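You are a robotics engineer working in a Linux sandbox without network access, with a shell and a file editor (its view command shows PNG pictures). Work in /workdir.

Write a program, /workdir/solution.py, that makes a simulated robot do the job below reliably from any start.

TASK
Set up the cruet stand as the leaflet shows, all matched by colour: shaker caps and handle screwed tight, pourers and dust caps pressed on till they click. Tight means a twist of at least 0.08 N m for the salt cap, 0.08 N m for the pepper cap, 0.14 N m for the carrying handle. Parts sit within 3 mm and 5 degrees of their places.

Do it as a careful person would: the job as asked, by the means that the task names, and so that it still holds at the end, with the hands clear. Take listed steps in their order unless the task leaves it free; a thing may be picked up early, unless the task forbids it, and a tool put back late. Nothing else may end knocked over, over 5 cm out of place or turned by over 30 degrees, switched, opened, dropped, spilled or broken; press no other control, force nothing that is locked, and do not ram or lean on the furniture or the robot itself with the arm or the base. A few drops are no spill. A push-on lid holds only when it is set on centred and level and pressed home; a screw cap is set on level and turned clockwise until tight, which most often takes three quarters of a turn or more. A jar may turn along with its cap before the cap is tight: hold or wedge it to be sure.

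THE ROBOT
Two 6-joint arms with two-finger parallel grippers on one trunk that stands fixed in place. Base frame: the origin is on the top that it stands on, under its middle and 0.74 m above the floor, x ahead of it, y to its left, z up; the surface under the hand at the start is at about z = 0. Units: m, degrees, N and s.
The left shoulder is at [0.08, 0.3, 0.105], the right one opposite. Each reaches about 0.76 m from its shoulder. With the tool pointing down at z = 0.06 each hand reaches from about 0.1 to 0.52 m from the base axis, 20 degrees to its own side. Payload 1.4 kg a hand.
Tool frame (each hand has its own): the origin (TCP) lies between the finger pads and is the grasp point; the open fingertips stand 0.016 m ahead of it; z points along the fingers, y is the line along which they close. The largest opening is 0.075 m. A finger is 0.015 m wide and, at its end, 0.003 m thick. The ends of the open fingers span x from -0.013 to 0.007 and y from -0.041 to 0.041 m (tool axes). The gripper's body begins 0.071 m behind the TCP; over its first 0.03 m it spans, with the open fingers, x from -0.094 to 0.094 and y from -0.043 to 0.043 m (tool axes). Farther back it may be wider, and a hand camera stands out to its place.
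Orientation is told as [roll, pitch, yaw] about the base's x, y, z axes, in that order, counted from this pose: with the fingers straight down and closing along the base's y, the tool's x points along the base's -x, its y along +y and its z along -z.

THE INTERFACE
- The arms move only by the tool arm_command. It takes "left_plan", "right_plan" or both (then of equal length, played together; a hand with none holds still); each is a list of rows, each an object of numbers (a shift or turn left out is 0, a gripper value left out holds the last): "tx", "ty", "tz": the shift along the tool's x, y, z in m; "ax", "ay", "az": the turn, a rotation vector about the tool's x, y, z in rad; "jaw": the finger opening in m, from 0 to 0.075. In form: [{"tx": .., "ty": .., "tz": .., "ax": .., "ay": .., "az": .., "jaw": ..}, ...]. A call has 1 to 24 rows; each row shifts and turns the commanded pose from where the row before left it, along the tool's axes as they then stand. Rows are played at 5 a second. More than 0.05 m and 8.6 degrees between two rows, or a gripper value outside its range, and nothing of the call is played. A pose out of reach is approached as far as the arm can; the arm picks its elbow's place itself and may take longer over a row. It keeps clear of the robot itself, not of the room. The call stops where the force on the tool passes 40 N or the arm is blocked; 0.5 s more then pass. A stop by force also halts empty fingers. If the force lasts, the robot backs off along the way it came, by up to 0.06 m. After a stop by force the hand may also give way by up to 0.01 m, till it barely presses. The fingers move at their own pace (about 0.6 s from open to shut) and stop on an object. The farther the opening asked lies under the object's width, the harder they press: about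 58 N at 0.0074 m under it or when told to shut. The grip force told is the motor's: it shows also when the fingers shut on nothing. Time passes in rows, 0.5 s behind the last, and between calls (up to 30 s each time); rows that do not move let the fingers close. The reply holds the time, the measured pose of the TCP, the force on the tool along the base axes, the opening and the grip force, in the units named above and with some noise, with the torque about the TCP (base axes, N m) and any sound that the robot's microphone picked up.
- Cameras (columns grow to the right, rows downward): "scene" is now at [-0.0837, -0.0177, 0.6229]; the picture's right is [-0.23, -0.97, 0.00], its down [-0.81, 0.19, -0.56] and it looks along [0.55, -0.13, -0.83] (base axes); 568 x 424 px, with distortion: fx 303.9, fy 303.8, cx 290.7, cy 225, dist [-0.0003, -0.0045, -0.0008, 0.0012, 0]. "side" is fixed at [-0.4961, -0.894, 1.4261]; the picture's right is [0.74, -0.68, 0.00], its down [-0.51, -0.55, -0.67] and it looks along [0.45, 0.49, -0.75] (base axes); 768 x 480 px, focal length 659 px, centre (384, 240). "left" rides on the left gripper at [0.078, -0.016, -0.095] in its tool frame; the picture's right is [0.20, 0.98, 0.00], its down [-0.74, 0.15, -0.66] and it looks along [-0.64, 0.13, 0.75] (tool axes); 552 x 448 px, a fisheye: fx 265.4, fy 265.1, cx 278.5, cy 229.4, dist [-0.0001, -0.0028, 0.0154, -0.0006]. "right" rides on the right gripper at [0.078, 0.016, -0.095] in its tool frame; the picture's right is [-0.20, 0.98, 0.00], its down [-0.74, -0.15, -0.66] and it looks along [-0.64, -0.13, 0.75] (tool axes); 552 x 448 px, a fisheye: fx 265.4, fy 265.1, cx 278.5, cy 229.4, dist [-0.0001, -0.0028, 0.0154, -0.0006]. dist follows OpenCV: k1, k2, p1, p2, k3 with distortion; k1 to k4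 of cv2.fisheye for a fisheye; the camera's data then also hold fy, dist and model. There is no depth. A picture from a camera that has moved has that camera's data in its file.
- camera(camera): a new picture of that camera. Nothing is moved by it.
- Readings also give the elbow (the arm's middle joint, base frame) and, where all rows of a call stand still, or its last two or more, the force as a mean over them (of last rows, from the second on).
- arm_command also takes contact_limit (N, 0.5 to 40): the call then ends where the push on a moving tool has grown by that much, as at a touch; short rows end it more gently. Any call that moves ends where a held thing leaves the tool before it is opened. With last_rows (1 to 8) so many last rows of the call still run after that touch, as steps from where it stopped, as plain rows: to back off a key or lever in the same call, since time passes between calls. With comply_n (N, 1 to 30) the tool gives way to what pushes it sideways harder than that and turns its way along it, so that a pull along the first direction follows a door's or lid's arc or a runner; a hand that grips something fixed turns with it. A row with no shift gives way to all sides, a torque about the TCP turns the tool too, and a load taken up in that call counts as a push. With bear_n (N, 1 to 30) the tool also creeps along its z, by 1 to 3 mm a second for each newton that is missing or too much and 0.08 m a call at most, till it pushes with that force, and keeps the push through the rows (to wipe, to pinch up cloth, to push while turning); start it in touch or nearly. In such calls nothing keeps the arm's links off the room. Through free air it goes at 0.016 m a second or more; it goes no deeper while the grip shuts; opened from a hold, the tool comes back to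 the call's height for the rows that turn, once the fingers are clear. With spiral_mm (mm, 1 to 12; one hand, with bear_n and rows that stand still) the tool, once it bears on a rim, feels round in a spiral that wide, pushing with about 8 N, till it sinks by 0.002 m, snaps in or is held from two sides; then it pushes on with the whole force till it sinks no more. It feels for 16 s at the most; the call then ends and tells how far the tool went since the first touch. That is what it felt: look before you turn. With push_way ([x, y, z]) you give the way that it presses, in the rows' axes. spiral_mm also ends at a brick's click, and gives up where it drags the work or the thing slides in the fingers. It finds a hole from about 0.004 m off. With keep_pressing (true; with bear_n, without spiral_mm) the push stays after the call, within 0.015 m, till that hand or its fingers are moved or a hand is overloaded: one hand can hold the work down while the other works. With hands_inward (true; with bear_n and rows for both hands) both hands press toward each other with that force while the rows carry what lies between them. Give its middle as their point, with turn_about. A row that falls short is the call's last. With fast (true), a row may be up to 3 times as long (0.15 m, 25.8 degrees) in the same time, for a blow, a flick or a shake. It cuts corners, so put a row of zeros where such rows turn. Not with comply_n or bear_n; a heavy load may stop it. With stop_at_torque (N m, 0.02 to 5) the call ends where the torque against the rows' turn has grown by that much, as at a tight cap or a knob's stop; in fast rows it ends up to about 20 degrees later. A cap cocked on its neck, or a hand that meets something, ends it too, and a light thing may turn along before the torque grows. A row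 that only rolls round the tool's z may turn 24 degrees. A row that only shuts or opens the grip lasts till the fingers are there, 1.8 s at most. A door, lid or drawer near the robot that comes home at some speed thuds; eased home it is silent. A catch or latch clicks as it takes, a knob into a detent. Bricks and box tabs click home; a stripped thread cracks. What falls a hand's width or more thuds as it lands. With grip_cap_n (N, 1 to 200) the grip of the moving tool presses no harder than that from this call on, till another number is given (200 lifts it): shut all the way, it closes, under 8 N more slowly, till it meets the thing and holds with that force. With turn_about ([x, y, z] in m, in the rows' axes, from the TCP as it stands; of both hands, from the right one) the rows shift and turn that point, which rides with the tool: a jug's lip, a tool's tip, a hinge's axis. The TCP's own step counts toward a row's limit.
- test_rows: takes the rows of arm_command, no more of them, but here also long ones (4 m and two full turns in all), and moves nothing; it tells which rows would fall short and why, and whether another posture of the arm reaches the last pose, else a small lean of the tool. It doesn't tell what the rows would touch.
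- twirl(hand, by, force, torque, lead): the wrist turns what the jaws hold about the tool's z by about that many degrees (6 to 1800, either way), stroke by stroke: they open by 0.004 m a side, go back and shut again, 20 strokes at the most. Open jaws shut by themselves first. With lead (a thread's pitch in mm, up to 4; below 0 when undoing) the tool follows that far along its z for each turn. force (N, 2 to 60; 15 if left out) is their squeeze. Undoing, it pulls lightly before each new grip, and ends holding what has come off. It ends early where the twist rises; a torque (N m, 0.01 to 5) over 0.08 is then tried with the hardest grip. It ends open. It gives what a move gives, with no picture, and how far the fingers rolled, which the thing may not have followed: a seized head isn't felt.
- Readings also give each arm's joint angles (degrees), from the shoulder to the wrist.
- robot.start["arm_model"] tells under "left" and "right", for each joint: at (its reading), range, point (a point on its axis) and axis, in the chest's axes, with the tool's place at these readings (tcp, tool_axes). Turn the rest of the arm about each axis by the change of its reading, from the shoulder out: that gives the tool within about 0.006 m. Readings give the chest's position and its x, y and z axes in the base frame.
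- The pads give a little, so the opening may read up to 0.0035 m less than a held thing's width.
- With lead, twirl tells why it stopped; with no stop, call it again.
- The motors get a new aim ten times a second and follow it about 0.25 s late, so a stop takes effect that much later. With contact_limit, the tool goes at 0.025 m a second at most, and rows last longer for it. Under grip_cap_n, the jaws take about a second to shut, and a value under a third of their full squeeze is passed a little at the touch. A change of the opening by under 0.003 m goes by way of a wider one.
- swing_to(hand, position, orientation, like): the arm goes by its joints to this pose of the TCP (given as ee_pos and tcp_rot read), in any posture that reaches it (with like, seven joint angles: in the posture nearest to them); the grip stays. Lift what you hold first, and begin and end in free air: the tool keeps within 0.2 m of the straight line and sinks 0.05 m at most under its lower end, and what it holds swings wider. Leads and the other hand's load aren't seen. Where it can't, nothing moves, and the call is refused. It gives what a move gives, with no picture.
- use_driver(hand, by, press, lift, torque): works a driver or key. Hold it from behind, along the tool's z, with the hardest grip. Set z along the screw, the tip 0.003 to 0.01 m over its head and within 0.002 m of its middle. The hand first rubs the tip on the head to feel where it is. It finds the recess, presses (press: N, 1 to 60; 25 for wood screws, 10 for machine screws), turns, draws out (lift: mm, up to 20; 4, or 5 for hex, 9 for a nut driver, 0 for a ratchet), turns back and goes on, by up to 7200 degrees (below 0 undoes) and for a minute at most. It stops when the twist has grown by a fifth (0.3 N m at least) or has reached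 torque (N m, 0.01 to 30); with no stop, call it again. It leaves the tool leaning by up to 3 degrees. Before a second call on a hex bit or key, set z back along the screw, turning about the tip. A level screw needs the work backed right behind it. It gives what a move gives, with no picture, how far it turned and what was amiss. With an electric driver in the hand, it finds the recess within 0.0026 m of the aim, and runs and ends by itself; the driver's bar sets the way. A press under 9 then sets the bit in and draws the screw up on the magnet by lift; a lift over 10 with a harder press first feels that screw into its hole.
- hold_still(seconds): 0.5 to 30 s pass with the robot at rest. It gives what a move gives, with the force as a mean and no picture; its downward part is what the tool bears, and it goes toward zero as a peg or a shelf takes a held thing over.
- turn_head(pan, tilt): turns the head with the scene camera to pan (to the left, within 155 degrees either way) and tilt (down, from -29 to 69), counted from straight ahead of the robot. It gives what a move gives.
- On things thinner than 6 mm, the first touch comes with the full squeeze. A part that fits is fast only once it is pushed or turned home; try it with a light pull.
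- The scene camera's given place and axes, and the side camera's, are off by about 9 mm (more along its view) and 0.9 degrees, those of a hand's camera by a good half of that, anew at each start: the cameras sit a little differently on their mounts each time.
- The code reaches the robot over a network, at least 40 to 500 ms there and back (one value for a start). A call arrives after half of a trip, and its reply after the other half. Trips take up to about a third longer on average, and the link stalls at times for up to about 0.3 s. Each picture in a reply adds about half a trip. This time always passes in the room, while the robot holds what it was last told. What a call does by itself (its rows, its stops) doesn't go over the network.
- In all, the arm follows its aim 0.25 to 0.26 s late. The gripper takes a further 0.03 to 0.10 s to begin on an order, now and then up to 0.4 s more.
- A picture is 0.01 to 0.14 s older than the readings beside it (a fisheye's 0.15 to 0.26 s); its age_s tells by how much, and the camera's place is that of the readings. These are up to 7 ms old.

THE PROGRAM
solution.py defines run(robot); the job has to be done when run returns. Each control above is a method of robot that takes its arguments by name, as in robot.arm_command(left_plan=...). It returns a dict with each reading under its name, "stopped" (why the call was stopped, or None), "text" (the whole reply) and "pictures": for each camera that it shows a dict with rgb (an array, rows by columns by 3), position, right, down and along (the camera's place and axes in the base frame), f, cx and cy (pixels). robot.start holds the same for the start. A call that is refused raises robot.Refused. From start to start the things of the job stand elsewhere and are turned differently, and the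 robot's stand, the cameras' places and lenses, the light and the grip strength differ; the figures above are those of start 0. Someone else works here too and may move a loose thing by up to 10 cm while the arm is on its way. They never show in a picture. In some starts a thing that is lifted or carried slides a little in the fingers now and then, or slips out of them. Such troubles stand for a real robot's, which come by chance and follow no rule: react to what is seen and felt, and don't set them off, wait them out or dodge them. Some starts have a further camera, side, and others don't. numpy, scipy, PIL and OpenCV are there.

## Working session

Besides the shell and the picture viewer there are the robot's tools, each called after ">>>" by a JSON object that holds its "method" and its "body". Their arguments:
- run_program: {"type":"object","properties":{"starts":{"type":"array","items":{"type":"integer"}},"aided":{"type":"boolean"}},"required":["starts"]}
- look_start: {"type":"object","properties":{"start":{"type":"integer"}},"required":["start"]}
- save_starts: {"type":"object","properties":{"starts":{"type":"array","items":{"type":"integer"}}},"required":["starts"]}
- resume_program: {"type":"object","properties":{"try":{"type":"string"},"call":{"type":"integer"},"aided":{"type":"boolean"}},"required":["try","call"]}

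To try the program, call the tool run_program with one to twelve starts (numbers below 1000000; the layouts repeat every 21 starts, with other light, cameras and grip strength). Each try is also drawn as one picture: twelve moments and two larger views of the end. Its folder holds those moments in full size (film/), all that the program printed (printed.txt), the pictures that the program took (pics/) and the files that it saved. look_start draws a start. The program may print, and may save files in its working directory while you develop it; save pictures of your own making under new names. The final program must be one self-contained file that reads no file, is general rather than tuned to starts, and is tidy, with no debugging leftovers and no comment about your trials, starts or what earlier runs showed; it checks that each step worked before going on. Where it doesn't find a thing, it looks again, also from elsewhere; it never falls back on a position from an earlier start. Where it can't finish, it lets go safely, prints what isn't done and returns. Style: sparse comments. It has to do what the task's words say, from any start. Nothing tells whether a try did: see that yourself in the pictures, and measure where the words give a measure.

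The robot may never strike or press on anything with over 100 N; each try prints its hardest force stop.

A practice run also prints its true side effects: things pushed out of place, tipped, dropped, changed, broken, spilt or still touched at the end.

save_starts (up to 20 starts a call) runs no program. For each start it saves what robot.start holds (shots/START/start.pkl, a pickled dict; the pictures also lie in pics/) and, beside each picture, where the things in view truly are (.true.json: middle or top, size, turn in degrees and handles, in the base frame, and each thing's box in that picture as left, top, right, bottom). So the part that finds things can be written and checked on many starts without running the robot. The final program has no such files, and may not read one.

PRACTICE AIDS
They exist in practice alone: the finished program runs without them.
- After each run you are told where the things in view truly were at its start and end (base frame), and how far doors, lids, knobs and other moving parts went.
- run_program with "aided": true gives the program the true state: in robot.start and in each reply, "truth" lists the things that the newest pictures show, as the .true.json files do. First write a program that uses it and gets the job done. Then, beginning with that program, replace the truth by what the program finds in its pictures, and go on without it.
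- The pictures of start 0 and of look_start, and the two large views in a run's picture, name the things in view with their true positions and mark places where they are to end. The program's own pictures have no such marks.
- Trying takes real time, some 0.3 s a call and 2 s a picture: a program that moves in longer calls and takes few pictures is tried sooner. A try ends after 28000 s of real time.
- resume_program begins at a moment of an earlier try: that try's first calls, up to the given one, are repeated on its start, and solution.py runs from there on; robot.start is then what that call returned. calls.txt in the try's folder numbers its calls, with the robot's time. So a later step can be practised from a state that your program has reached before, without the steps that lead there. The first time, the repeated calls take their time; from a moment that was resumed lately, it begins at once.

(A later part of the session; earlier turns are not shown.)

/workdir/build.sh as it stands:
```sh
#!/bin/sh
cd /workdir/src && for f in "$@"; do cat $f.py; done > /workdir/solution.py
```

```bash
cd /workdir; cp -r src old/src_021; ./build.sh geo vision parts belief arm bench things plan find job dev main; python3 -c "import ast;ast.parse(open('solution.py').read())"; cat tools/fake.py | head -50
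```

```text
"""kinematic stand-in for the robot: checks that the job code runs"""
from u import *
use('geo','vision','parts','belief','arm','bench','things','plan','job','dev','x5')
time.sleep=lambda s:None
class Fake:
    class Refused(Exception): pass
    def __init__(s,n):
        s.start=pickle.load(open(f'/workdir/shots/{n}/start.pkl','rb')); s.r=dict(s.start,stopped=None,text=''); s.T={h:read_pose(s.r,h) for h in('left','right')}
    def out(s):
        for a in job.bench.arms:
            h=a.side; q=a.chain.ik(s.T[h])[0]; q0=a.chain.ik(read_pose(s.r,h))[0]
            q=np.clip(q0,q-a.SAG-a.DRAG,q-a.SAG+a.DRAG); T=a.chain.fk(q)
            R=T[:3,:3]@DOWN; s.r[h+'_ee_pos']=T[:3,3]; s.r[h+'_tcp_rot']=np.degrees([np.arctan2(R[2,1],R[2,2]),-np.arcsin(R[2,0]),np.arctan2(R[1,0],R[0,0])])
        return dict(s.r)
    def turn_head(s,**k): return s.out()
    def swing_to(s,hand,position,orientation,like): s.T[hand]=read_pose({'_ee_pos':position,'_tcp_rot':orientation},''); return s.out()
    def arm_command(s,**k):
        for a in job.bench.arms:
            h=a.side
            for r in k.get(h+'_plan',[]):
                s.T[h]=s.T[h]@twist(vec(*[r.get(a,0) for a in('tx','ty','tz','ax','ay','az')])); s.r['time_s']+=.2
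                if 'jaw' in r: s.r[h+'_width']=r['jaw'] or a.grip.width
                s.out()
        s.r['time_s']+=.8
        return s.out()
Seat.entered=lambda s: s.thing.local is not None and -.02<s.height()<s.depth-.002 and norm(s.miss()[:2,3])<.02
Job.sees=lambda s,*a,**k: True
def turn_(f):
    def g(s,arm,seat,angle,step):
        f(s,arm,seat,angle,step); return seat.height()<.0003
    return g
Job.turn=turn_(Job.turn)
def push_(f):
    def g(s,arm,seat,F):
        f(s,arm,seat,F); s.bench.clicks+=F[-1]>10
    return g
Job.push=push_(Job.push)
for n in map(int,sys.argv[1:]):
    t0=time.time(); r=Fake(n); job=Job(r); b=job.bench
    job.clear_hands(); b.keep_high=False; from_truth(job,truths(n)); job.finder.update=lambda:None
    for seat in job.seats:
        if seat.thing.kind=='handle':
            def sees(s,thing,*a,guesses=()):
                if len(guesses)>3 and seat.height()<.0003 and s.watchers: thing.put(*guesses[0])
                return True
            Job.sees=sees
        job.complete(seat); print(seat.thing.name,seat.done,int(r.r['time_s']),end='; ')
    job.clear_hands(); print('\n',n,'%.0fs'%(time.time()-t0))
```

>>> {"method": "run_program", "body": {"starts": [105,106,107,112,115,117,119,120,122,123,124,125], "aided": true}}

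```text
start 105: the program ran to its end; ended at 2406 s after 1066 calls; force stops 0; side effects: none; picture: runs/021_start105/film.png
truly, at the start (base frame, m): oil cruet middle [0.49, 0.109, 0.071], turned 72.0 degrees; vinegar cruet middle [0.438, -0.201, 0.071], turned 30.0 degrees; salt shaker middle [0.361, 0.124, 0.047], turned -57.0 degrees; pepper shaker middle [0.396, -0.271, 0.047], turned 63.0 degrees; oil pourer middle [0.484, 0.285, 0.039], turned -79.0 degrees; oil dust cap middle [0.313, 0.208, 0.023], turned 167.0 degrees; vinegar pourer middle [0.484, -0.353, 0.039], turned -62.0 degrees; vinegar dust cap middle [0.324, -0.286, 0.023], turned 16.0 degrees; salt cap middle [0.225, 0.16, 0.02], turned -128.0 degrees; pepper cap middle [0.244, -0.252, 0.02], turned -33.0 degrees; carrying handle middle [0.244, -0.463, 0.113], turned -2.0 degrees; cruet base middle [0.407, -0.038, 0.032], turned -90.0 degrees; cruet board middle [0.367, -0.038, 0.019], turned -90.0 degrees; red striped towel middle [0.355, 0.582, 0.019], its own corners [[0.329, 0.669, 0.013], [0.264, 0.549, 0.001], [0.342, 0.473, 0.002], [0.528, 0.622, 0.002]], 31% lying open; cruet leaflet middle [0.661, -0.004, 0.133], turned -91.0 degrees
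truly, at the end (base frame, m): oil cruet middle [0.446, 0.021, 0.081], turned 88.0 degrees; vinegar cruet middle [0.443, -0.095, 0.081], turned -1.0 degrees; salt shaker middle [0.37, 0.022, 0.057], turned -5.0 degrees; pepper shaker middle [0.367, -0.094, 0.057], turned -4.0 degrees; oil pourer middle [0.446, 0.021, 0.153], turned -105.0 degrees; oil dust cap middle [0.446, 0.021, 0.177], turned 145.0 degrees; vinegar pourer middle [0.443, -0.095, 0.153], turned -33.0 degrees; vinegar dust cap middle [0.443, -0.095, 0.177], turned 42.0 degrees; salt cap middle [0.37, 0.022, 0.087], turned 68.0 degrees; pepper cap middle [0.367, -0.094, 0.087], turned 160.0 degrees; carrying handle middle [0.408, -0.036, 0.141], turned 109.0 degrees; red striped towel middle [0.355, 0.582, 0.019], its own corners [[0.329, 0.669, 0.013], [0.264, 0.549, 0.001], [0.342, 0.473, 0.002], [0.528, 0.622, 0.002]], 31% lying open; green napkin middle [0.099, 0.633, 0.02], its own corners [[0.121, 0.618, 0.001], [0.083, 0.513, 0.001], [0.146, 0.593, 0.011], [0.082, 0.777, 0.001]], 18% lying open
The cruet stand is set up.

start 106: the program ran to its end; ended at 2399 s after 1065 calls; force stops 0; side effects: none; picture: runs/021_start106/film.png
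truly, at the start (base frame, m): oil cruet middle [0.483, 0.202, 0.071], turned 119.0 degrees; vinegar cruet middle [0.406, -0.176, 0.071], turned -86.0 degrees; salt shaker middle [0.387, 0.241, 0.047], turned -164.0 degrees; pepper shaker middle [0.343, -0.202, 0.047], turned -177.0 degrees; oil pourer middle [0.473, 0.316, 0.039], turned 88.0 degrees; oil dust cap middle [0.292, 0.317, 0.023], turned -115.0 degrees; vinegar pourer middle [0.468, -0.302, 0.039], turned -3.0 degrees; vinegar dust cap middle [0.294, -0.295, 0.023], turned 83.0 degrees; salt cap middle [0.243, 0.221, 0.02], turned 9.0 degrees; pepper cap middle [0.262, -0.227, 0.02], turned 23.0 degrees; carrying handle middle [0.25, -0.378, 0.113], turned -55.0 degrees; cruet base middle [0.407, 0.012, 0.032], turned -90.0 degrees; cruet board middle [0.367, 0.012, 0.019], turned -90.0 degrees; cruet leaflet middle [0.653, 0.06, 0.133], turned -88.0 degrees; red striped towel middle [0.355, 0.632, 0.019], its own corners [[0.329, 0.719, 0.013], [0.264, 0.599, 0.001], [0.342, 0.523, 0.002], [0.528, 0.672, 0.002]], 31% lying open
truly, at the end (base frame, m): oil cruet middle [0.443, 0.07, 0.081], turned 88.0 degrees; vinegar cruet middle [0.443, -0.046, 0.081], turned -89.0 degrees; salt shaker middle [0.367, 0.07, 0.057], turned 176.0 degrees; pepper shaker middle [0.367, -0.045, 0.057], turned 176.0 degrees; oil pourer middle [0.443, 0.07, 0.153], turned 60.0 degrees; oil dust cap middle [0.443, 0.07, 0.177], turned -126.0 degrees; vinegar pourer middle [0.443, -0.046, 0.153], turned 30.0 degrees; vinegar dust cap middle [0.443, -0.046, 0.177], turned 135.0 degrees; salt cap middle [0.367, 0.07, 0.087], turned -153.0 degrees; pepper cap middle [0.367, -0.045, 0.087], turned -162.0 degrees; carrying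 handle middle [0.407, 0.012, 0.141], turned 40.0 degrees; red striped towel middle [0.355, 0.632, 0.019], its own corners [[0.329, 0.719, 0.013], [0.264, 0.599, 0.001], [0.342, 0.523, 0.002], [0.528, 0.672, 0.002]], 31% lying open; green napkin middle [0.099, 0.683, 0.02], its own corners [[0.121, 0.668, 0.001], [0.083, 0.563, 0.001], [0.146, 0.643, 0.011], [0.082, 0.827, 0.001]], 18% lying open
salt cap: the left arm was stopped on its way
The cruet stand is set up.

start 107: the program ran to its end; ended at 2043 s after 1017 calls; force stops 0; side effects: none; picture: runs/021_start107/film.png
truly, at the start (base frame, m): oil cruet middle [0.419, 0.158, 0.071], turned -109.0 degrees; vinegar cruet middle [0.392, -0.205, 0.071], turned -124.0 degrees; salt shaker middle [0.305, 0.187, 0.047], turned -86.0 degrees; pepper shaker middle [0.302, -0.204, 0.047], turned 169.0 degrees; oil pourer middle [0.407, 0.303, 0.039], turned 52.0 degrees; oil dust cap middle [0.242, 0.257, 0.023], turned 115.0 degrees; vinegar pourer middle [0.344, -0.27, 0.039], turned -25.0 degrees; vinegar dust cap middle [0.266, -0.359, 0.023], turned 33.0 degrees; salt cap middle [0.177, 0.091, 0.02], turned -176.0 degrees; pepper cap middle [0.124, -0.174, 0.008], turned 162.0 degrees; carrying handle middle [0.183, -0.59, 0.006], turned -180.0 degrees; cruet base middle [0.357, -0.038, 0.032], turned -90.0 degrees; cruet board middle [0.317, -0.038, 0.019], turned -90.0 degrees; red striped towel middle [0.305, 0.582, 0.019], its own corners [[0.279, 0.669, 0.013], [0.214, 0.549, 0.001], [0.292, 0.473, 0.002], [0.478, 0.622, 0.002]], 31% lying open; cruet leaflet middle [0.607, -0.038, 0.133], turned -90.0 degrees
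truly, at the end (base frame, m): oil cruet middle [0.393, 0.02, 0.081], turned -92.0 degrees; vinegar cruet middle [0.392, -0.095, 0.081], turned -180.0 degrees; salt shaker middle [0.317, 0.021, 0.057], turned 176.0 degrees; pepper shaker middle [0.316, -0.095, 0.057], turned 176.0 degrees; oil pourer middle [0.393, 0.02, 0.153], turned 17.0 degrees; oil dust cap middle [0.393, 0.02, 0.177], turned 45.0 degrees; vinegar pourer middle [0.392, -0.095, 0.153], turned -9.0 degrees; vinegar dust cap middle [0.392, -0.095, 0.177], turned 101.0 degrees; salt cap middle [0.317, 0.021, 0.087], turned -24.0 degrees; pepper cap middle [0.316, -0.095, 0.087], turned -30.0 degrees; carrying handle middle [0.357, -0.037, 0.141], turned -64.0 degrees; red striped towel middle [0.305, 0.582, 0.019], its own corners [[0.279, 0.669, 0.013], [0.214, 0.549, 0.001], [0.292, 0.473, 0.002], [0.478, 0.622, 0.002]], 31% lying open; green napkin middle [0.049, 0.633, 0.02], its own corners [[0.071, 0.618, 0.001], [0.033, 0.513, 0.001], [0.096, 0.593, 0.011], [0.032, 0.777, 0.001]], 18% lying open; cruet base middle [0.357, -0.037, 0.032], turned -90.0 degrees; cruet board middle [0.317, -0.038, 0.019], turned -90.0 degrees
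The cruet stand is set up.

start 112: the program did not end by itself; ended at 1266 s after 737 calls; force stops 0; side effects: none; picture: runs/021_start112/film.png
truly, at the start (base frame, m): oil cruet middle [0.473, 0.238, 0.071], turned 166.0 degrees; vinegar cruet middle [0.475, -0.135, 0.071], turned 149.0 degrees; salt shaker middle [0.364, 0.151, 0.047], turned 31.0 degrees; pepper shaker middle [0.387, -0.162, 0.047], turned -99.0 degrees; oil pourer middle [0.467, 0.308, 0.039], turned -104.0 degrees; oil dust cap middle [0.33, 0.346, 0.023], turned -171.0 degrees; vinegar pourer middle [0.492, -0.322, 0.039], turned 139.0 degrees; vinegar dust cap middle [0.316, -0.199, 0.023], turned 60.0 degrees; salt cap middle [0.265, 0.231, 0.02], turned -152.0 degrees; pepper cap middle [0.279, -0.125, 0.02], turned 158.0 degrees; carrying handle middle [0.231, -0.378, 0.113], turned -31.0 degrees; cruet base middle [0.407, 0.012, 0.032], turned -90.0 degrees; cruet board middle [0.367, 0.012, 0.019], turned -90.0 degrees; red striped towel middle [0.355, 0.632, 0.019], its own corners [[0.329, 0.719, 0.013], [0.264, 0.599, 0.001], [0.342, 0.523, 0.002], [0.528, 0.672, 0.002]], 31% lying open; cruet leaflet middle [0.657, 0.012, 0.133], turned -89.0 degrees
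truly, at the end (base frame, m): oil cruet middle [0.443, 0.07, 0.081], turned 180.0 degrees; vinegar cruet middle [0.443, -0.046, 0.081], turned 90.0 degrees; salt shaker middle [0.367, 0.07, 0.057], turned 87.0 degrees; pepper shaker middle [0.367, -0.046, 0.057], turned -93.0 degrees; oil pourer middle [0.443, 0.07, 0.153], turned -136.0 degrees; oil dust cap middle [0.443, 0.07, 0.177], turned 151.0 degrees; vinegar pourer middle [0.443, -0.046, 0.153], turned 169.0 degrees; vinegar dust cap middle [0.443, -0.046, 0.177], turned 82.0 degrees; salt cap middle [0.367, 0.07, 0.087], turned 42.0 degrees; pepper cap middle [0.367, -0.046, 0.087], turned -62.0 degrees; carrying handle middle [0.407, 0.012, 0.145], turned -97.0 degrees; cruet base middle [0.407, 0.012, 0.032], turned -90.0 degrees; cruet board middle [0.367, 0.012, 0.019], turned -90.0 degrees; cruet leaflet middle [0.657, 0.012, 0.133], turned -89.0 degrees

start 115: the program ran to its end; ended at 2391 s after 1032 calls; force stops 0; side effects: none; picture: runs/021_start115/film.png
truly, at the start (base frame, m): oil cruet middle [0.422, 0.181, 0.071], turned 149.0 degrees; vinegar cruet middle [0.491, -0.225, 0.071], turned 149.0 degrees; salt shaker middle [0.347, 0.202, 0.047], turned -90.0 degrees; pepper shaker middle [0.348, -0.205, 0.047], turned -65.0 degrees; oil pourer middle [0.487, 0.269, 0.039], turned 118.0 degrees; oil dust cap middle [0.307, 0.282, 0.023], turned -90.0 degrees; vinegar pourer middle [0.413, -0.331, 0.039], turned -68.0 degrees; vinegar dust cap middle [0.307, -0.258, 0.023], turned -90.0 degrees; salt cap middle [0.285, 0.239, 0.02], turned -163.0 degrees; pepper cap middle [0.266, -0.079, 0.02], turned -92.0 degrees; carrying handle middle [0.244,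 -0.377, 0.113], turned 44.0 degrees; cruet base middle [0.407, 0.012, 0.032], turned -90.0 degrees; cruet board middle [0.367, 0.012, 0.019], turned -90.0 degrees; red striped towel middle [0.355, 0.632, 0.019], its own corners [[0.329, 0.719, 0.013], [0.264, 0.599, 0.001], [0.342, 0.523, 0.002], [0.528, 0.672, 0.002]], 31% lying open; cruet leaflet middle [0.653, 0.002, 0.133], turned -92.0 degrees
truly, at the end (base frame, m): oil cruet middle [0.444, 0.07, 0.081], turned 178.0 degrees; vinegar cruet middle [0.442, -0.046, 0.081], turned 180.0 degrees; salt shaker middle [0.368, 0.071, 0.057], turned -94.0 degrees; pepper shaker middle [0.367, -0.045, 0.057], turned -94.0 degrees; oil pourer middle [0.444, 0.07, 0.153], turned 93.0 degrees; oil dust cap middle [0.444, 0.07, 0.177], turned -128.0 degrees; vinegar pourer middle [0.442, -0.046, 0.153], turned -30.0 degrees; vinegar dust cap middle [0.442, -0.046, 0.177], turned -60.0 degrees; salt cap middle [0.368, 0.071, 0.087], turned -18.0 degrees; pepper cap middle [0.367, -0.045, 0.087], turned 49.0 degrees; carrying handle middle [0.407, 0.013, 0.141], turned 94.0 degrees; red striped towel middle [0.355, 0.632, 0.019], its own corners [[0.329, 0.719, 0.013], [0.264, 0.599, 0.001], [0.342, 0.523, 0.002], [0.528, 0.672, 0.002]], 31% lying open; green napkin middle [0.099, 0.683, 0.02], its own corners [[0.121, 0.668, 0.001], [0.083, 0.563, 0.001], [0.146, 0.643, 0.011], [0.082, 0.827, 0.001]], 18% lying open
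The cruet stand is set up.

start 117: the program ran to its end; ended at 2553 s after 1066 calls; force stops 0; side effects: none; picture: runs/021_start117/film.png
truly, at the start (base frame, m): oil cruet middle [0.409, 0.17, 0.071], turned 124.0 degrees; vinegar cruet middle [0.433, -0.192, 0.071], turned -112.0 degrees; salt shaker middle [0.331, 0.164, 0.047], turned -113.0 degrees; pepper shaker middle [0.327, -0.138, 0.047], turned -97.0 degrees; oil pourer middle [0.391, 0.243, 0.039], turned 48.0 degrees; oil dust cap middle [0.292, 0.241, 0.023], turned 94.0 degrees; vinegar pourer middle [0.437, -0.335, 0.039], turned -77.0 degrees; vinegar dust cap middle [0.285, -0.258, 0.023], turned -118.0 degrees; salt cap middle [0.18, 0.2, 0.008], turned 142.0 degrees; pepper cap middle [0.208, -0.193, 0.02], turned -28.0 degrees; carrying handle middle [0.231, -0.388, 0.113], turned 175.0 degrees; cruet base middle [0.407, 0.012, 0.032], turned -90.0 degrees; cruet board middle [0.367, 0.012, 0.019], turned -90.0 degrees; red striped towel middle [0.355, 0.632, 0.019], its own corners [[0.329, 0.719, 0.013], [0.264, 0.599, 0.001], [0.342, 0.523, 0.002], [0.528, 0.672, 0.002]], 31% lying open; cruet leaflet middle [0.657, 0.012, 0.133], turned -90.0 degrees
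truly, at the end (base frame, m): oil cruet middle [0.444, 0.071, 0.081], turned 179.0 degrees; vinegar cruet middle [0.443, -0.045, 0.081], turned -92.0 degrees; salt shaker middle [0.368, 0.072, 0.057], turned -94.0 degrees; pepper shaker middle [0.367, -0.044, 0.057], turned -94.0 degrees; oil pourer middle [0.444, 0.071, 0.153], turned 24.0 degrees; oil dust cap middle [0.444, 0.071, 0.177], turned 63.0 degrees; vinegar pourer middle [0.443, -0.045, 0.153], turned -49.0 degrees; vinegar dust cap middle [0.443, -0.045, 0.177], turned -76.0 degrees; salt cap middle [0.368, 0.072, 0.087], turned -53.0 degrees; pepper cap middle [0.367, -0.044, 0.087], turned 145.0 degrees; carrying handle middle [0.408, 0.013, 0.141], turned -95.0 degrees; red striped towel middle [0.355, 0.632, 0.019], its own corners [[0.329, 0.719, 0.013], [0.264, 0.599, 0.001], [0.342, 0.523, 0.002], [0.528, 0.672, 0.002]], 31% lying open
carrying handle: the carrying handle is not well between the fingers
The cruet stand is set up.

start 119: the simulator could not run this start; take another

start 120: the program ran to its end; ended at 2198 s after 1029 calls; force stops 0; side effects: none; picture: runs/021_start120/film.png
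truly, at the start (base frame, m): oil cruet middle [0.479, 0.057, 0.071], turned -50.0 degrees; vinegar cruet middle [0.412, -0.259, 0.071], turned 111.0 degrees; salt shaker middle [0.36, 0.114, 0.047], turned 131.0 degrees; pepper shaker middle [0.373, -0.346, 0.047], turned 139.0 degrees; oil pourer middle [0.486, 0.19, 0.039], turned 172.0 degrees; oil dust cap middle [0.331, 0.223, 0.023], turned 15.0 degrees; vinegar pourer middle [0.407, -0.447, 0.039], turned -121.0 degrees; vinegar dust cap middle [0.317, -0.383, 0.023], turned -69.0 degrees; salt cap middle [0.279, 0.125, 0.02], turned -112.0 degrees; pepper cap middle [0.273, -0.316, 0.02], turned 167.0 degrees; carrying handle middle [0.22, -0.515, 0.113], turned -129.0 degrees; cruet board middle [0.367, -0.088, 0.019], turned -90.0 degrees; cruet base middle [0.407, -0.088, 0.032], turned -90.0 degrees; red striped towel middle [0.355, 0.532, 0.019], its own corners [[0.329, 0.619, 0.013], [0.264, 0.499, 0.001], [0.342, 0.423, 0.002], [0.528, 0.572, 0.002]], 31% lying open; cruet leaflet middle [0.647, -0.096, 0.133], turned -90.0 degrees; green napkin middle [0.099, 0.583, 0.02], its own corners [[0.121, 0.568, 0.001], [0.083, 0.463, 0.001], [0.146, 0.543, 0.011], [0.082, 0.727, 0.001]], 18% lying open
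truly, at the end (base frame, m): oil cruet middle [0.444, -0.029, 0.081], turned -1.0 degrees; vinegar cruet middle [0.443, -0.144, 0.081], turned 89.0 degrees; salt shaker middle [0.368, -0.029, 0.057], turned 86.0 degrees; pepper shaker middle [0.368, -0.145, 0.057], turned 176.0 degrees; oil pourer middle [0.444, -0.029, 0.153], turned 135.0 degrees; oil dust cap middle [0.444, -0.029, 0.177], turned -18.0 degrees; vinegar pourer middle [0.443, -0.144, 0.153], turned -74.0 degrees; vinegar dust cap middle [0.443, -0.144, 0.177], turned -22.0 degrees; salt cap middle [0.368, -0.029, 0.087], turned 10.0 degrees; pepper cap middle [0.368, -0.145, 0.087], turned 11.0 degrees; carrying handle middle [0.408, -0.087, 0.141], turned -5.0 degrees; red striped towel middle [0.355, 0.532, 0.019], its own corners [[0.329, 0.619, 0.013], [0.264, 0.499, 0.001], [0.342, 0.423, 0.002], [0.528, 0.572, 0.002]], 31% lying open; green napkin middle [0.099, 0.583, 0.02], its own corners [[0.121, 0.568, 0.001], [0.083, 0.463, 0.001], [0.146, 0.543, 0.011], [0.082, 0.727, 0.001]], 18% lying open; cruet board middle [0.367, -0.088, 0.019], turned -90.0 degrees; cruet base middle [0.408, -0.087, 0.032], turned -90.0 degrees
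The cruet stand is set up.

start 122: the program ran to its end; ended at 2253 s after 1043 calls; force stops 0; side effects: none; picture: runs/021_start122/film.png
truly, at the start (base frame, m): oil cruet middle [0.418, 0.256, 0.071], turned 99.0 degrees; vinegar cruet middle [0.457, -0.102, 0.071], turned 163.0 degrees; salt shaker middle [0.386, 0.325, 0.047], turned -62.0 degrees; pepper shaker middle [0.379, -0.047, 0.047], turned -76.0 degrees; oil pourer middle [0.488, 0.38, 0.039], turned 132.0 degrees; oil dust cap middle [0.325, 0.349, 0.023], turned 135.0 degrees; vinegar pourer middle [0.427, -0.173, 0.041], turned -90.0 degrees; vinegar dust cap middle [0.31, -0.188, 0.023], turned 136.0 degrees; salt cap middle [0.277, 0.307, 0.02], turned -59.0 degrees; pepper cap middle [0.173, -0.098, 0.008], turned 159.0 degrees; carrying handle middle [0.162, -0.211, 0.101], turned 174.0 degrees; cruet board middle [0.367, 0.112, 0.019], turned -90.0 degrees; cruet base middle [0.407, 0.112, 0.032], turned -90.0 degrees; cruet leaflet middle [0.661, 0.112, 0.133], turned -89.0 degrees; red striped towel middle [0.355, 0.732, 0.019], its own corners [[0.329, 0.819, 0.013], [0.264, 0.699, 0.001], [0.342, 0.623, 0.002], [0.528, 0.772, 0.002]], 31% lying open
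truly, at the end (base frame, m): oil cruet middle [0.443, 0.17, 0.081], turned 89.0 degrees; vinegar cruet middle [0.443, 0.055, 0.081], turned -180.0 degrees; salt shaker middle [0.367, 0.171, 0.057], turned -4.0 degrees; pepper shaker middle [0.367, 0.055, 0.057], turned -4.0 degrees; oil pourer middle [0.443, 0.17, 0.153], turned 107.0 degrees; oil dust cap middle [0.443, 0.17, 0.177], turned 108.0 degrees; vinegar pourer middle [0.443, 0.055, 0.153], turned -41.0 degrees; vinegar dust cap middle [0.443, 0.055, 0.177], turned 173.0 degrees; salt cap middle [0.367, 0.171, 0.087], turned 111.0 degrees; pepper cap middle [0.367, 0.055, 0.087], turned 124.0 degrees; carrying handle middle [0.407, 0.113, 0.141], turned -137.0 degrees; cruet base middle [0.407, 0.113, 0.032], turned -90.0 degrees; cruet board middle [0.367, 0.112, 0.019], turned -90.0 degrees
pepper cap: the pepper cap is not seen where it should be
pepper cap: the pepper cap is not seen where it should be
The cruet stand is set up.

start 123: the program ran to its end; ended at 2208 s after 1099 calls; force stops 0; side effects: none; picture: runs/021_start123/film.png
truly, at the start (base frame, m): oil cruet middle [0.462, 0.236, 0.071], turned -65.0 degrees; vinegar cruet middle [0.416, -0.201, 0.071], turned 54.0 degrees; salt shaker middle [0.348, 0.221, 0.047], turned 125.0 degrees; pepper shaker middle [0.389, -0.131, 0.047], turned 164.0 degrees; oil pourer middle [0.445, 0.361, 0.039], turned -65.0 degrees; oil dust cap middle [0.299, 0.261, 0.023], turned -55.0 degrees; vinegar pourer middle [0.478, -0.292, 0.039], turned -177.0 degrees; vinegar dust cap middle [0.307, -0.258, 0.023], turned -90.0 degrees; salt cap middle [0.229, 0.244, 0.02], turned 149.0 degrees; pepper cap middle [0.235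, -0.081, 0.02], turned 16.0 degrees; carrying handle middle [0.285, -0.379, 0.113], turned 172.0 degrees; cruet base middle [0.407, 0.012, 0.032], turned -90.0 degrees; cruet board middle [0.367, 0.012, 0.019], turned -90.0 degrees; red striped towel middle [0.355, 0.632, 0.019], its own corners [[0.329, 0.719, 0.013], [0.264, 0.599, 0.001], [0.342, 0.523, 0.002], [0.528, 0.672, 0.002]], 31% lying open; cruet leaflet middle [0.653, 0.025, 0.133], turned -92.0 degrees
truly, at the end (base frame, m): oil cruet middle [0.444, 0.072, 0.081], turned -91.0 degrees; vinegar cruet middle [0.443, -0.044, 0.081], turned -1.0 degrees; salt shaker middle [0.368, 0.072, 0.057], turned 176.0 degrees; pepper shaker middle [0.367, -0.044, 0.057], turned 86.0 degrees; oil pourer middle [0.444, 0.072, 0.153], turned -110.0 degrees; oil dust cap middle [0.444, 0.072, 0.177], turned -87.0 degrees; vinegar pourer middle [0.443, -0.044, 0.153], turned -148.0 degrees; vinegar dust cap middle [0.443, -0.044, 0.177], turned -64.0 degrees; salt cap middle [0.368, 0.072, 0.087], turned -51.0 degrees; pepper cap middle [0.367, -0.044, 0.087], turned 138.0 degrees; carrying handle middle [0.408, 0.014, 0.141], turned -93.0 degrees; red striped towel middle [0.355, 0.632, 0.019], its own corners [[0.329, 0.719, 0.013], [0.264, 0.599, 0.001], [0.342, 0.523, 0.002], [0.528, 0.672, 0.002]], 31% lying open; green napkin middle [0.099, 0.683, 0.02], its own corners [[0.121, 0.668, 0.001], [0.083, 0.563, 0.001], [0.146, 0.643, 0.011], [0.082, 0.827, 0.001]], 18% lying open
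carrying handle: the carrying handle is not well between the fingers
carrying handle: the carrying handle is not well between the fingers
The cruet stand is set up.

start 124: the program ran to its end; ended at 2314 s after 1089 calls; force stops 0; side effects: none; picture: runs/021_start124/film.png
truly, at the start (base frame, m): oil cruet middle [0.464, 0.19, 0.071], turned -114.0 degrees; vinegar cruet middle [0.49, -0.199, 0.071], turned 127.0 degrees; salt shaker middle [0.37, 0.206, 0.047], turned -46.0 degrees; pepper shaker middle [0.357, -0.132, 0.047], turned 2.0 degrees; oil pourer middle [0.441, 0.375, 0.039], turned 50.0 degrees; oil dust cap middle [0.29, 0.315, 0.023], turned 98.0 degrees; vinegar pourer middle [0.471, -0.26, 0.039], turned -170.0 degrees; vinegar dust cap middle [0.281, -0.246, 0.023], turned 95.0 degrees; salt cap middle [0.22, 0.206, 0.02], turned 155.0 degrees; pepper cap middle [0.226, -0.145, 0.02], turned 75.0 degrees; carrying handle middle [0.207, -0.352, 0.113], turned -1.0 degrees; cruet base middle [0.407, 0.012, 0.032], turned -90.0 degrees; cruet board middle [0.367, 0.012, 0.019], turned -90.0 degrees; red striped towel middle [0.355, 0.632, 0.019], its own corners [[0.329, 0.719, 0.013], [0.264, 0.599, 0.001], [0.342, 0.523, 0.002], [0.528, 0.672, 0.002]], 31% lying open; cruet leaflet middle [0.652, -0.011, 0.133], turned -91.0 degrees
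truly, at the end (base frame, m): oil cruet middle [0.444, 0.071, 0.081], turned -91.0 degrees; vinegar cruet middle [0.443, -0.045, 0.081], turned 90.0 degrees; salt shaker middle [0.368, 0.071, 0.057], turned -3.0 degrees; pepper shaker middle [0.368, -0.045, 0.057], turned -94.0 degrees; oil pourer middle [0.444, 0.071, 0.153], turned 1.0 degrees; oil dust cap middle [0.444, 0.071, 0.177], turned 38.0 degrees; vinegar pourer middle [0.443, -0.045, 0.153], turned -142.0 degrees; vinegar dust cap middle [0.443, -0.045, 0.177], turned 142.0 degrees; salt cap middle [0.368, 0.071, 0.087], turned -29.0 degrees; pepper cap middle [0.368, -0.045, 0.087], turned -132.0 degrees; carrying handle middle [0.408, 0.013, 0.141], turned 54.0 degrees; red striped towel middle [0.355, 0.632, 0.019], its own corners [[0.329, 0.719, 0.013], [0.264, 0.599, 0.001], [0.342, 0.523, 0.002], [0.528, 0.672, 0.002]], 31% lying open
pepper shaker: the pepper shaker is not seen where it should be
carrying handle: the left arm finds no free way
The cruet stand is set up.

start 125: the program ran to its end; ended at 2270 s after 1078 calls; force stops 0; side effects: none; picture: runs/021_start125/film.png
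truly, at the start (base frame, m): oil cruet middle [0.414, 0.195, 0.071], turned 94.0 degrees; vinegar cruet middle [0.391, -0.207, 0.071], turned -64.0 degrees; salt shaker middle [0.33, 0.219, 0.047], turned -68.0 degrees; pepper shaker middle [0.326, -0.188, 0.047], turned -2.0 degrees; oil pourer middle [0.413, 0.258, 0.039], turned 34.0 degrees; oil dust cap middle [0.292, 0.361, 0.023], turned 6.0 degrees; vinegar pourer middle [0.492, -0.295, 0.039], turned -142.0 degrees; vinegar dust cap middle [0.273, -0.223, 0.023], turned 51.0 degrees; salt cap middle [0.225, 0.172, 0.02], turned -167.0 degrees; pepper cap middle [0.257, -0.118, 0.02], turned 34.0 degrees; carrying handle middle [0.22, -0.4, 0.113], turned -47.0 degrees; cruet base middle [0.407, 0.012, 0.032], turned -90.0 degrees; cruet board middle [0.367, 0.012, 0.019], turned -90.0 degrees; red striped towel middle [0.355, 0.632, 0.019], its own corners [[0.329, 0.719, 0.013], [0.264, 0.599, 0.001], [0.342, 0.523, 0.002], [0.528, 0.672, 0.002]], 31% lying open; cruet leaflet middle [0.649, -0.012, 0.133], turned -90.0 degrees
truly, at the end (base frame, m): oil cruet middle [0.443, 0.071, 0.081], turned 89.0 degrees; vinegar cruet middle [0.443, -0.046, 0.081], turned -90.0 degrees; salt shaker middle [0.367, 0.071, 0.057], turned -94.0 degrees; pepper shaker middle [0.367, -0.045, 0.057], turned -4.0 degrees; oil pourer middle [0.443, 0.071, 0.153], turned -23.0 degrees; oil dust cap middle [0.443, 0.071, 0.177], turned -26.0 degrees; vinegar pourer middle [0.443, -0.046, 0.153], turned -106.0 degrees; vinegar dust cap middle [0.443, -0.046, 0.177], turned 81.0 degrees; salt cap middle [0.367, 0.071, 0.087], turned 47.0 degrees; pepper cap middle [0.367, -0.045, 0.087], turned -173.0 degrees; carrying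 handle middle [0.407, 0.013, 0.141], turned 41.0 degrees; red striped towel middle [0.355, 0.632, 0.019], its own corners [[0.329, 0.719, 0.013], [0.264, 0.599, 0.001], [0.342, 0.523, 0.002], [0.528, 0.672, 0.002]], 31% lying open; green napkin middle [0.099, 0.683, 0.02], its own corners [[0.121, 0.668, 0.001], [0.083, 0.563, 0.001], [0.146, 0.643, 0.011], [0.082, 0.827, 0.001]], 18% lying open
salt shaker: the salt shaker cannot be grasped where it lies
The cruet stand is set up.
```

```bash
cd /workdir; ls -la runs/021_start112 | head; tail -25 runs/021_start112/trace.txt | cut -c1-200; tail -5 runs/021_start112/calls.txt; cat runs/021_start112/printed.txt | tail; ls -la --time-style=full-iso runs/021_start*/trace.txt runs/021_start*/film.png | awk '{print $7,$9}'; dmesg 2>/dev/null | tail -5; free -m; cat /sys/fs/cgroup/memory.events 2>/dev/null
```

```text
total 1456
drwxr-xr-x  4 agent agent    4096 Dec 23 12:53 .
drwxr-xr-x 73 agent agent    4096 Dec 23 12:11 ..
-rw-r--r--  1 agent agent   16338 Jan  1  1970 calls.txt
drwxr-xr-x  2 agent agent    4096 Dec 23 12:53 film
-rw-r--r--  1 agent agent 1248495 Jan  1  1970 film.png
drwxr-xr-x  2 agent agent   20480 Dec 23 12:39 pics
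-rw-r--r--  1 agent agent       0 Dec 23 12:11 printed.txt
-rw-r--r--  1 agent agent  116501 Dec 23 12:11 solution.py
-rw-r--r--  1 agent agent   67379 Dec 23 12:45 trace.txt
[713 1217s]       guess carrying handle 0.47 
[713 1217s]       guess carrying handle 0.54 
[713 1217s]       sees carrying handle [(np.float64(0.61), np.float64(0.65), np.float64(0.63)), (np.float64(0.62), np.float64(0.66), np.float64(0.5))] 
[713 1217s]    hold changed [-0.5 -0.1  0. ] 0.2 
[713 1217s] down | est [0.1 0.1 4.5] t0.2 y-142.5 true [0. 0. 4.] t0 y130
[714 1223s] turn 30 lag 1.4 M 0.1 w 6.4 | est [ 0.  -0.   4.5] t0.0 y-142.5 true [0. 0. 4.] t0 y102
[715 1225s] turn 50 lag 0.5 M 0.1 w 6.4 | est [ 0.  -0.   4.5] t0.0 y-142.5 true [0. 0. 4.] t0 y81
[720 1230s]       guess carrying handle 0.60 
[720 1230s]       guess carrying handle 0.51 
[720 1230s]       sees carrying handle [(np.float64(0.64), np.float64(0.72), np.float64(0.82)), (np.float64(0.6), np.float64(0.67), np.float64(0.51))] 
[720 1230s] released | est [ 0.3 -0.1  4.6] t0.3 y168.6 true [0. 0. 4.] t0 y81
[720 1230s] stroke left 80 105.0 90 
[725 1244s]       guess carrying handle 0.57 
[725 1244s]       sees carrying handle [(np.float64(0.6), np.float64(0.65), np.float64(0.96))] 
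[727 1248s]       guess carrying handle 0.57 
[727 1248s]       sees carrying handle [(np.float64(0.6), np.float64(0.71), np.float64(0.75))] 
[727 1248s] reach miss [-4.6  1.6  0.8] 
[729 1252s]       guess carrying handle 0.57 
[729 1252s]       sees carrying handle [(np.float64(0.59), np.float64(0.72), np.float64(0.72))] 
[729 1252s] reach miss [-1.5 -0.9 -1.9] 
[730 1255s] width 7.3 7.8 
[731 1259s] turn 60 lag 0.2 M 0.1 w 7.2 | est [0.1 0.1 4.7] t0.2 y168.7 true [0. 0. 4.] t0 y22
[732 1261s] turn 90 lag 0.8 M 0.1 w 7.2 | est [0.1 0.1 4.7] t0.2 y168.7 true [0. 0. 4.] t0 y-7
[737 1266s]       guess carrying handle 0.64 
[737 1266s]       guess carrying handle 0.47 
733 1262.6 s arm_command
734 1263.6 s arm_command
735 1265.5 s arm_command
736 1266.0 s camera
737 1266.1 s camera
00:00:00.000000000 runs/021_start105/film.png
13:22:14.289539067 runs/021_start105/trace.txt
00:00:00.000000000 runs/021_start106/film.png
13:21:06.441536587 runs/021_start106/trace.txt
00:00:00.000000000 runs/021_start107/film.png
13:15:56.525525260 runs/021_start107/trace.txt
00:00:00.000000000 runs/021_start112/film.png
12:45:04.689457577 runs/021_start112/trace.txt
00:00:00.000000000 runs/021_start115/film.png
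13:20:45.049535805 runs/021_start115/trace.txt
00:00:00.000000000 runs/021_start117/film.png
13:22:32.017539715 runs/021_start117/trace.txt
13:02:38.237496083 runs/021_start119/trace.txt
00:00:00.000000000 runs/021_start120/film.png
13:18:15.405530336 runs/021_start120/trace.txt
00:00:00.000000000 runs/021_start122/film.png
13:17:51.629529467 runs/021_start122/trace.txt
00:00:00.000000000 runs/021_start123/film.png
13:18:10.777530167 runs/021_start123/trace.txt
00:00:00.000000000 runs/021_start124/film.png
13:20:29.749535246 runs/021_start124/trace.txt
00:00:00.000000000 runs/021_start125/film.png
13:20:07.973534450 runs/021_start125/trace.txt
               total        used        free      shared  buff/cache   available
Mem:            3984         397        3095          13         746        3586
Swap:              0           0           0
```

```bash
cd /workdir; ls -la runs/021_start119 | head; grep -v "guess\|sees" runs/021_start119/trace.txt | tail -22 | cut -c1-200; ls -la runs/021_start105/log.pkl; for n in 106 117 122 123 124 125; do echo == $n; grep -n "TROUBLE" runs/021_start$n/trace.txt | cut -c1-160; done; grep -h "TEXT" runs/021_start*/trace.txt | sed -E 's/^\[[0-9]+ [0-9]+s\]//; s/[0-9.]+/N/g' | cut -c1-120 | sort | uniq -c | sort -rn | head -20
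```

```text
total 264
drwxr-xr-x  4 agent agent   4096 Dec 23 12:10 .
drwxr-xr-x 73 agent agent   4096 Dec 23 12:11 ..
drwxr-xr-x  2 agent agent  36864 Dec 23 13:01 .link
drwxr-xr-x  2 agent agent  20480 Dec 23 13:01 pics
-rw-r--r--  1 agent agent      0 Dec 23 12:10 printed.txt
-rw-r--r--  1 agent agent 116501 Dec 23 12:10 solution.py
-rw-r--r--  1 agent agent  73312 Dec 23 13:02 trace.txt
[722 1492s] down | est [ 0.1 -0.2 -0.3] t0.6 y0.8 true [-1.  0. -0.] t2 y154
[728 1501s] released | est [ 0.2 -0.1 -0.9] t0.0 y0.7 true [ 0.  0. -0.] t0 y154
[728 1501s] DONE | est [ 0.2 -0.1 -0.9] t0.0 y0.7 true [ 0.  0. -0.] t0 y154
[728 1501s] == carrying handle 
[728 1501s] pick left 80 100.0 
[737 1524s] reach miss [ 7.2 -2.6  1.7] 
[739 1529s] reach miss [ 1.9 -0.   0.8] 
[740 1531s] width 7.0 7.8 
[742 1534s]    hold changed [-0.3 -0.2  1.2] 1.1 
[745 1544s]    hold changed [ 0.3  0.4 -1.9] 1.4 
[752 1557s]    hold changed [ 0.1 -0.1  0.1] 0.8 
[762 1580s]    hold changed [-0.1 -0.1 -0.4] 0.5 
[762 1580s] entry miss [0.1 1. ] tilt 0.5 yaw -0.5 h 7.7 | est [-1.4  1.7 19.7] t1.5 y104.5 true [-1.  2. 20.] t1 y-173
[771 1604s]    hold changed [0.  0.  0.4] 0.4 
[771 1604s] entry miss [-0.1  0.1] tilt 0.2 yaw -0.3 h 8.6 | est [-0.8  1.1 20.6] t1.3 y104.7 true [-1.  1. 21.] t1 y-173
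[772 1616s] in 8 | est [-0.4  0.3  8.8] t0.4 y104.7 true [1. 0. 9.] t1 y-173
[775 1621s]    hold changed [ 0.2 -0.1  0.2] 0.5 
[775 1621s] down | est [-0.2 -0.1  4. ] t0.1 y104.7 true [0. 0. 4.] t0 y-173
[776 1637s] turn 30 lag 0.9 M 0.2 w 7.0 | est [0.  0.  4.5] t0.0 y104.7 true [0. 0. 4.] t0 y158
[777 1640s] turn 40 lag 0.9 M 0.2 w 7.0 | est [0.  0.  4.5] t0.0 y104.7 true [0. 0. 4.] t0 y148
[783 1658s] released | est [-0.3  0.   4.4] t0.3 y59.6 true [0. 0. 4.] t0 y148
[783 1658s] stroke left 80 105.0 90 
-rw-r--r-- 1 agent agent 128556805 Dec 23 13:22 runs/021_start105/log.pkl
== 106
437:[206 416s] TROUBLE the left arm was stopped on its way 
== 117
1332:[1010 2416s] TROUBLE the carrying handle is not well between the fingers 
== 122
435:[257 493s] TROUBLE the pepper cap is not seen where it should be 
465:[279 540s] TROUBLE the pepper cap is not seen where it should be 
== 123
1381:[1016 2028s] TROUBLE the carrying handle is not well between the fingers 
1421:[1051 2107s] TROUBLE the carrying handle is not well between the fingers 
== 124
218:[66 129s] TROUBLE the pepper shaker is not seen where it should be 
1012:[721 1331s] TROUBLE the left arm finds no free way 
== 125
216:[36 96s] TROUBLE the salt shaker cannot be grasped where it lies 
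     48     TEXT  snap 
      3     TEXT stopped in row N (left hand): the arm was blocked; the commanded pose is now the measured one  
      2     TEXT stopped in row N (left hand): the held thing left the tool; the commanded pose is now the measured one  
```

```bash
cd /workdir; cat tools/t.sh; grep -n "TEXT" runs/021_start*/trace.txt | grep -v snap | cut -c1-150; echo; tools/t.sh 021_start106 185 225 | cut -c1-190
```

```text
#!/bin/sh
# t.sh RUN [first-call last-call] [grep -v pattern]
awk -v a=${2:-0} -v b=${3:-99999} '{n=substr($1,2)+0; if(n>=a&&n<=b)print}' /workdir/runs/$1/trace.txt | grep -v -E "${4:-guess}" | sed -e 's/np.float64//g' -e 's/np.float32//g' -e 's/[()]//g' -e 's/  */ /g' -e 's/\[ /[/g' -e 's/ \]/]/g' -e 's/\. / /g' -e 's/\.\]/]/g' -e 's/\(\.[0-9][0-9]\)[0-9]*/\1/g' | cut -c1-170
runs/021_start117/trace.txt:1275:[957 2294s]    TEXT stopped in row 1 (left hand): the held thing left the tool; the commanded pose is now the measure
runs/021_start123/trace.txt:1324:[963 1926s]    TEXT stopped in row 1 (left hand): the held thing left the tool; the commanded pose is now the measure
runs/021_start124/trace.txt:1005:[720 1331s]    TEXT stopped in row 6 (left hand): the arm was blocked; the commanded pose is now the measured one  
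runs/021_start124/trace.txt:1013:[723 1335s]    TEXT stopped in row 6 (left hand): the arm was blocked; the commanded pose is now the measured one  
runs/021_start124/trace.txt:1070:[759 1419s]    TEXT stopped in row 6 (left hand): the arm was blocked; the commanded pose is now the measured one  

[185 370s] sees salt cap [0.72, 0.93, 1.0] 
[185 370s] stroke done False | est [-0.3 0 3.9] t0.0 y-126.7 true [0 0 4] t0 y66
[185 370s] stroke left 20 6.0 150 
[189 379s] sees salt cap [0.73, 0.93, 1.0] 
[191 383s] sees salt cap [0.73, 0.94, 1.0] 
[191 383s] reach miss [-0 1.5 2.5] 
[192 386s] width 34.3 35.0 
[193 389s] turn 30 lag 0.3 M 0.1 w 34.3 | est [-0.3 0.2 4.1] t0.3 y-127.4 true [1 -1 4] t1 y37
[194 391s] turn 60 lag 0.5 M 0.1 w 34.3 | est [-0.3 0.2 4.1] t0.3 y-127.4 true [0 -1 3] t1 y8
[195 394s] turn 90 lag 0.6 M 0.1 w 34.3 | est [-0.3 0.2 4.1] t0.3 y-127.4 true [0 0 3] t1 y-21
[196 397s] turn 120 lag 0.3 M 0.1 w 34.3 | est [-0.3 0.2 4.1] t0.3 y-127.4 true [-1 0 3] t1 y-52
[197 399s] turn 150 lag 0.2 M 0.0 w 34.3 | est [-0.3 0.2 4.1] t0.3 y-127.4 true [-1 0 3] t1 y-83
[201 404s] sees salt cap [0.71, 0.93, 1.0] 
[201 404s] stroke done False | est [-0.4 0 2.7] t0.1 y82.8 true [0 0 2] t0 y-82
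[201 404s] stroke left 20 6.0 160 
[206 416s] TROUBLE the left arm was stopped on its way 
[210 423s] base 0.91 
[210 423s] try salt cap [382.9 61.9 87.1] t1 0.51 [0.5] 
[210 423s] try salt cap [382.6 61.9 88.4] t1 0.51 [0.5] 
[210 423s] try salt cap [87.6 -229.2 15.1] t90 0.01 [0.1] 
[210 423s] try salt cap [81.6 -223 5.7] t0 -0.09 [0] 
[210 423s] examined oct*1 vct*2 ssr*1 psr*1 opr*1 vpr*2 scp:1 pcp*2 odcp*2 vdcp*3 che*3 cpu49
[210 423s] visit salt cap [382.8 61.8 87.3] 
[213 430s] try salt cap [382.9 61.9 87] t2 0.64 [0.5 0.7] 
[213 430s] try salt cap [382.4 62.2 87.6] t2 0.64 [0.5 0.7] 
[213 430s] try salt cap [552.3 153.7 22.8] t30 -0.23 [-0.2 -0.2] 
[213 430s] try salt cap [401.7 77.9 52.1] t27 -0.11 [-0.1 -0.1] 
[213 430s] try salt cap [397.9 81.3 45.7] t0 -0.06 [-0.1 0] 
[213 430s] try salt cap [396.4 80 55.1] t90 0.02 [-0.1 0.1] 
[213 430s] try salt cap [464.5 -606.6 15.1] t90 -0.22 [-0.3 0.1] 
[213 430s] try salt cap [562.9 171.6 23.2] t94 -0.04 [-0] 
[213 430s] examined oct*2 vct*2 ssr*1 psr*1 opr*2 vpr*2 scp*1 pcp*2 odcp*2 vdcp*2 che*4 cpu50
[214 433s] == salt cap 
[214 433s] stroke left 10 6.0 150 
[217 438s] sees salt cap [0.61, 0.9, 1.0] 
[219 442s] sees salt cap [0.65, 0.94, 1.0] 
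[219 442s] reach miss [-0.3 1.6 2.1] 
[220 445s] width 34.1 35.0 
[221 448s] turn 30 lag 0.4 M 0.1 w 34.1 | est [-0.4 -0.1 3] t1.7 y86.0 true [1 0 3] t1 y-111
[222 450s] turn 60 lag 0.6 M 0.1 w 34.1 | est [-0.4 -0.1 3] t1.7 y86.0 true [0 0 2] t0 y-140
[223 453s] turn 90 lag 0.7 M 0.1 w 34.1 | est [-0.4 -0.1 3] t1.7 y86.0 true [0 0 2] t0 y-170
[224 456s] turn 120 lag 0.5 M 0.1 w 34.1 | est [-0.4 -0.1 3] t1.7 y86.0 true [0 1 2] t1 y159
[225 458s] turn 150 lag 0.3 M 0.1 w 34.1 | est [-0.4 -0.1 3] t1.7 y86.0 true [0 1 2] t1 y129
```

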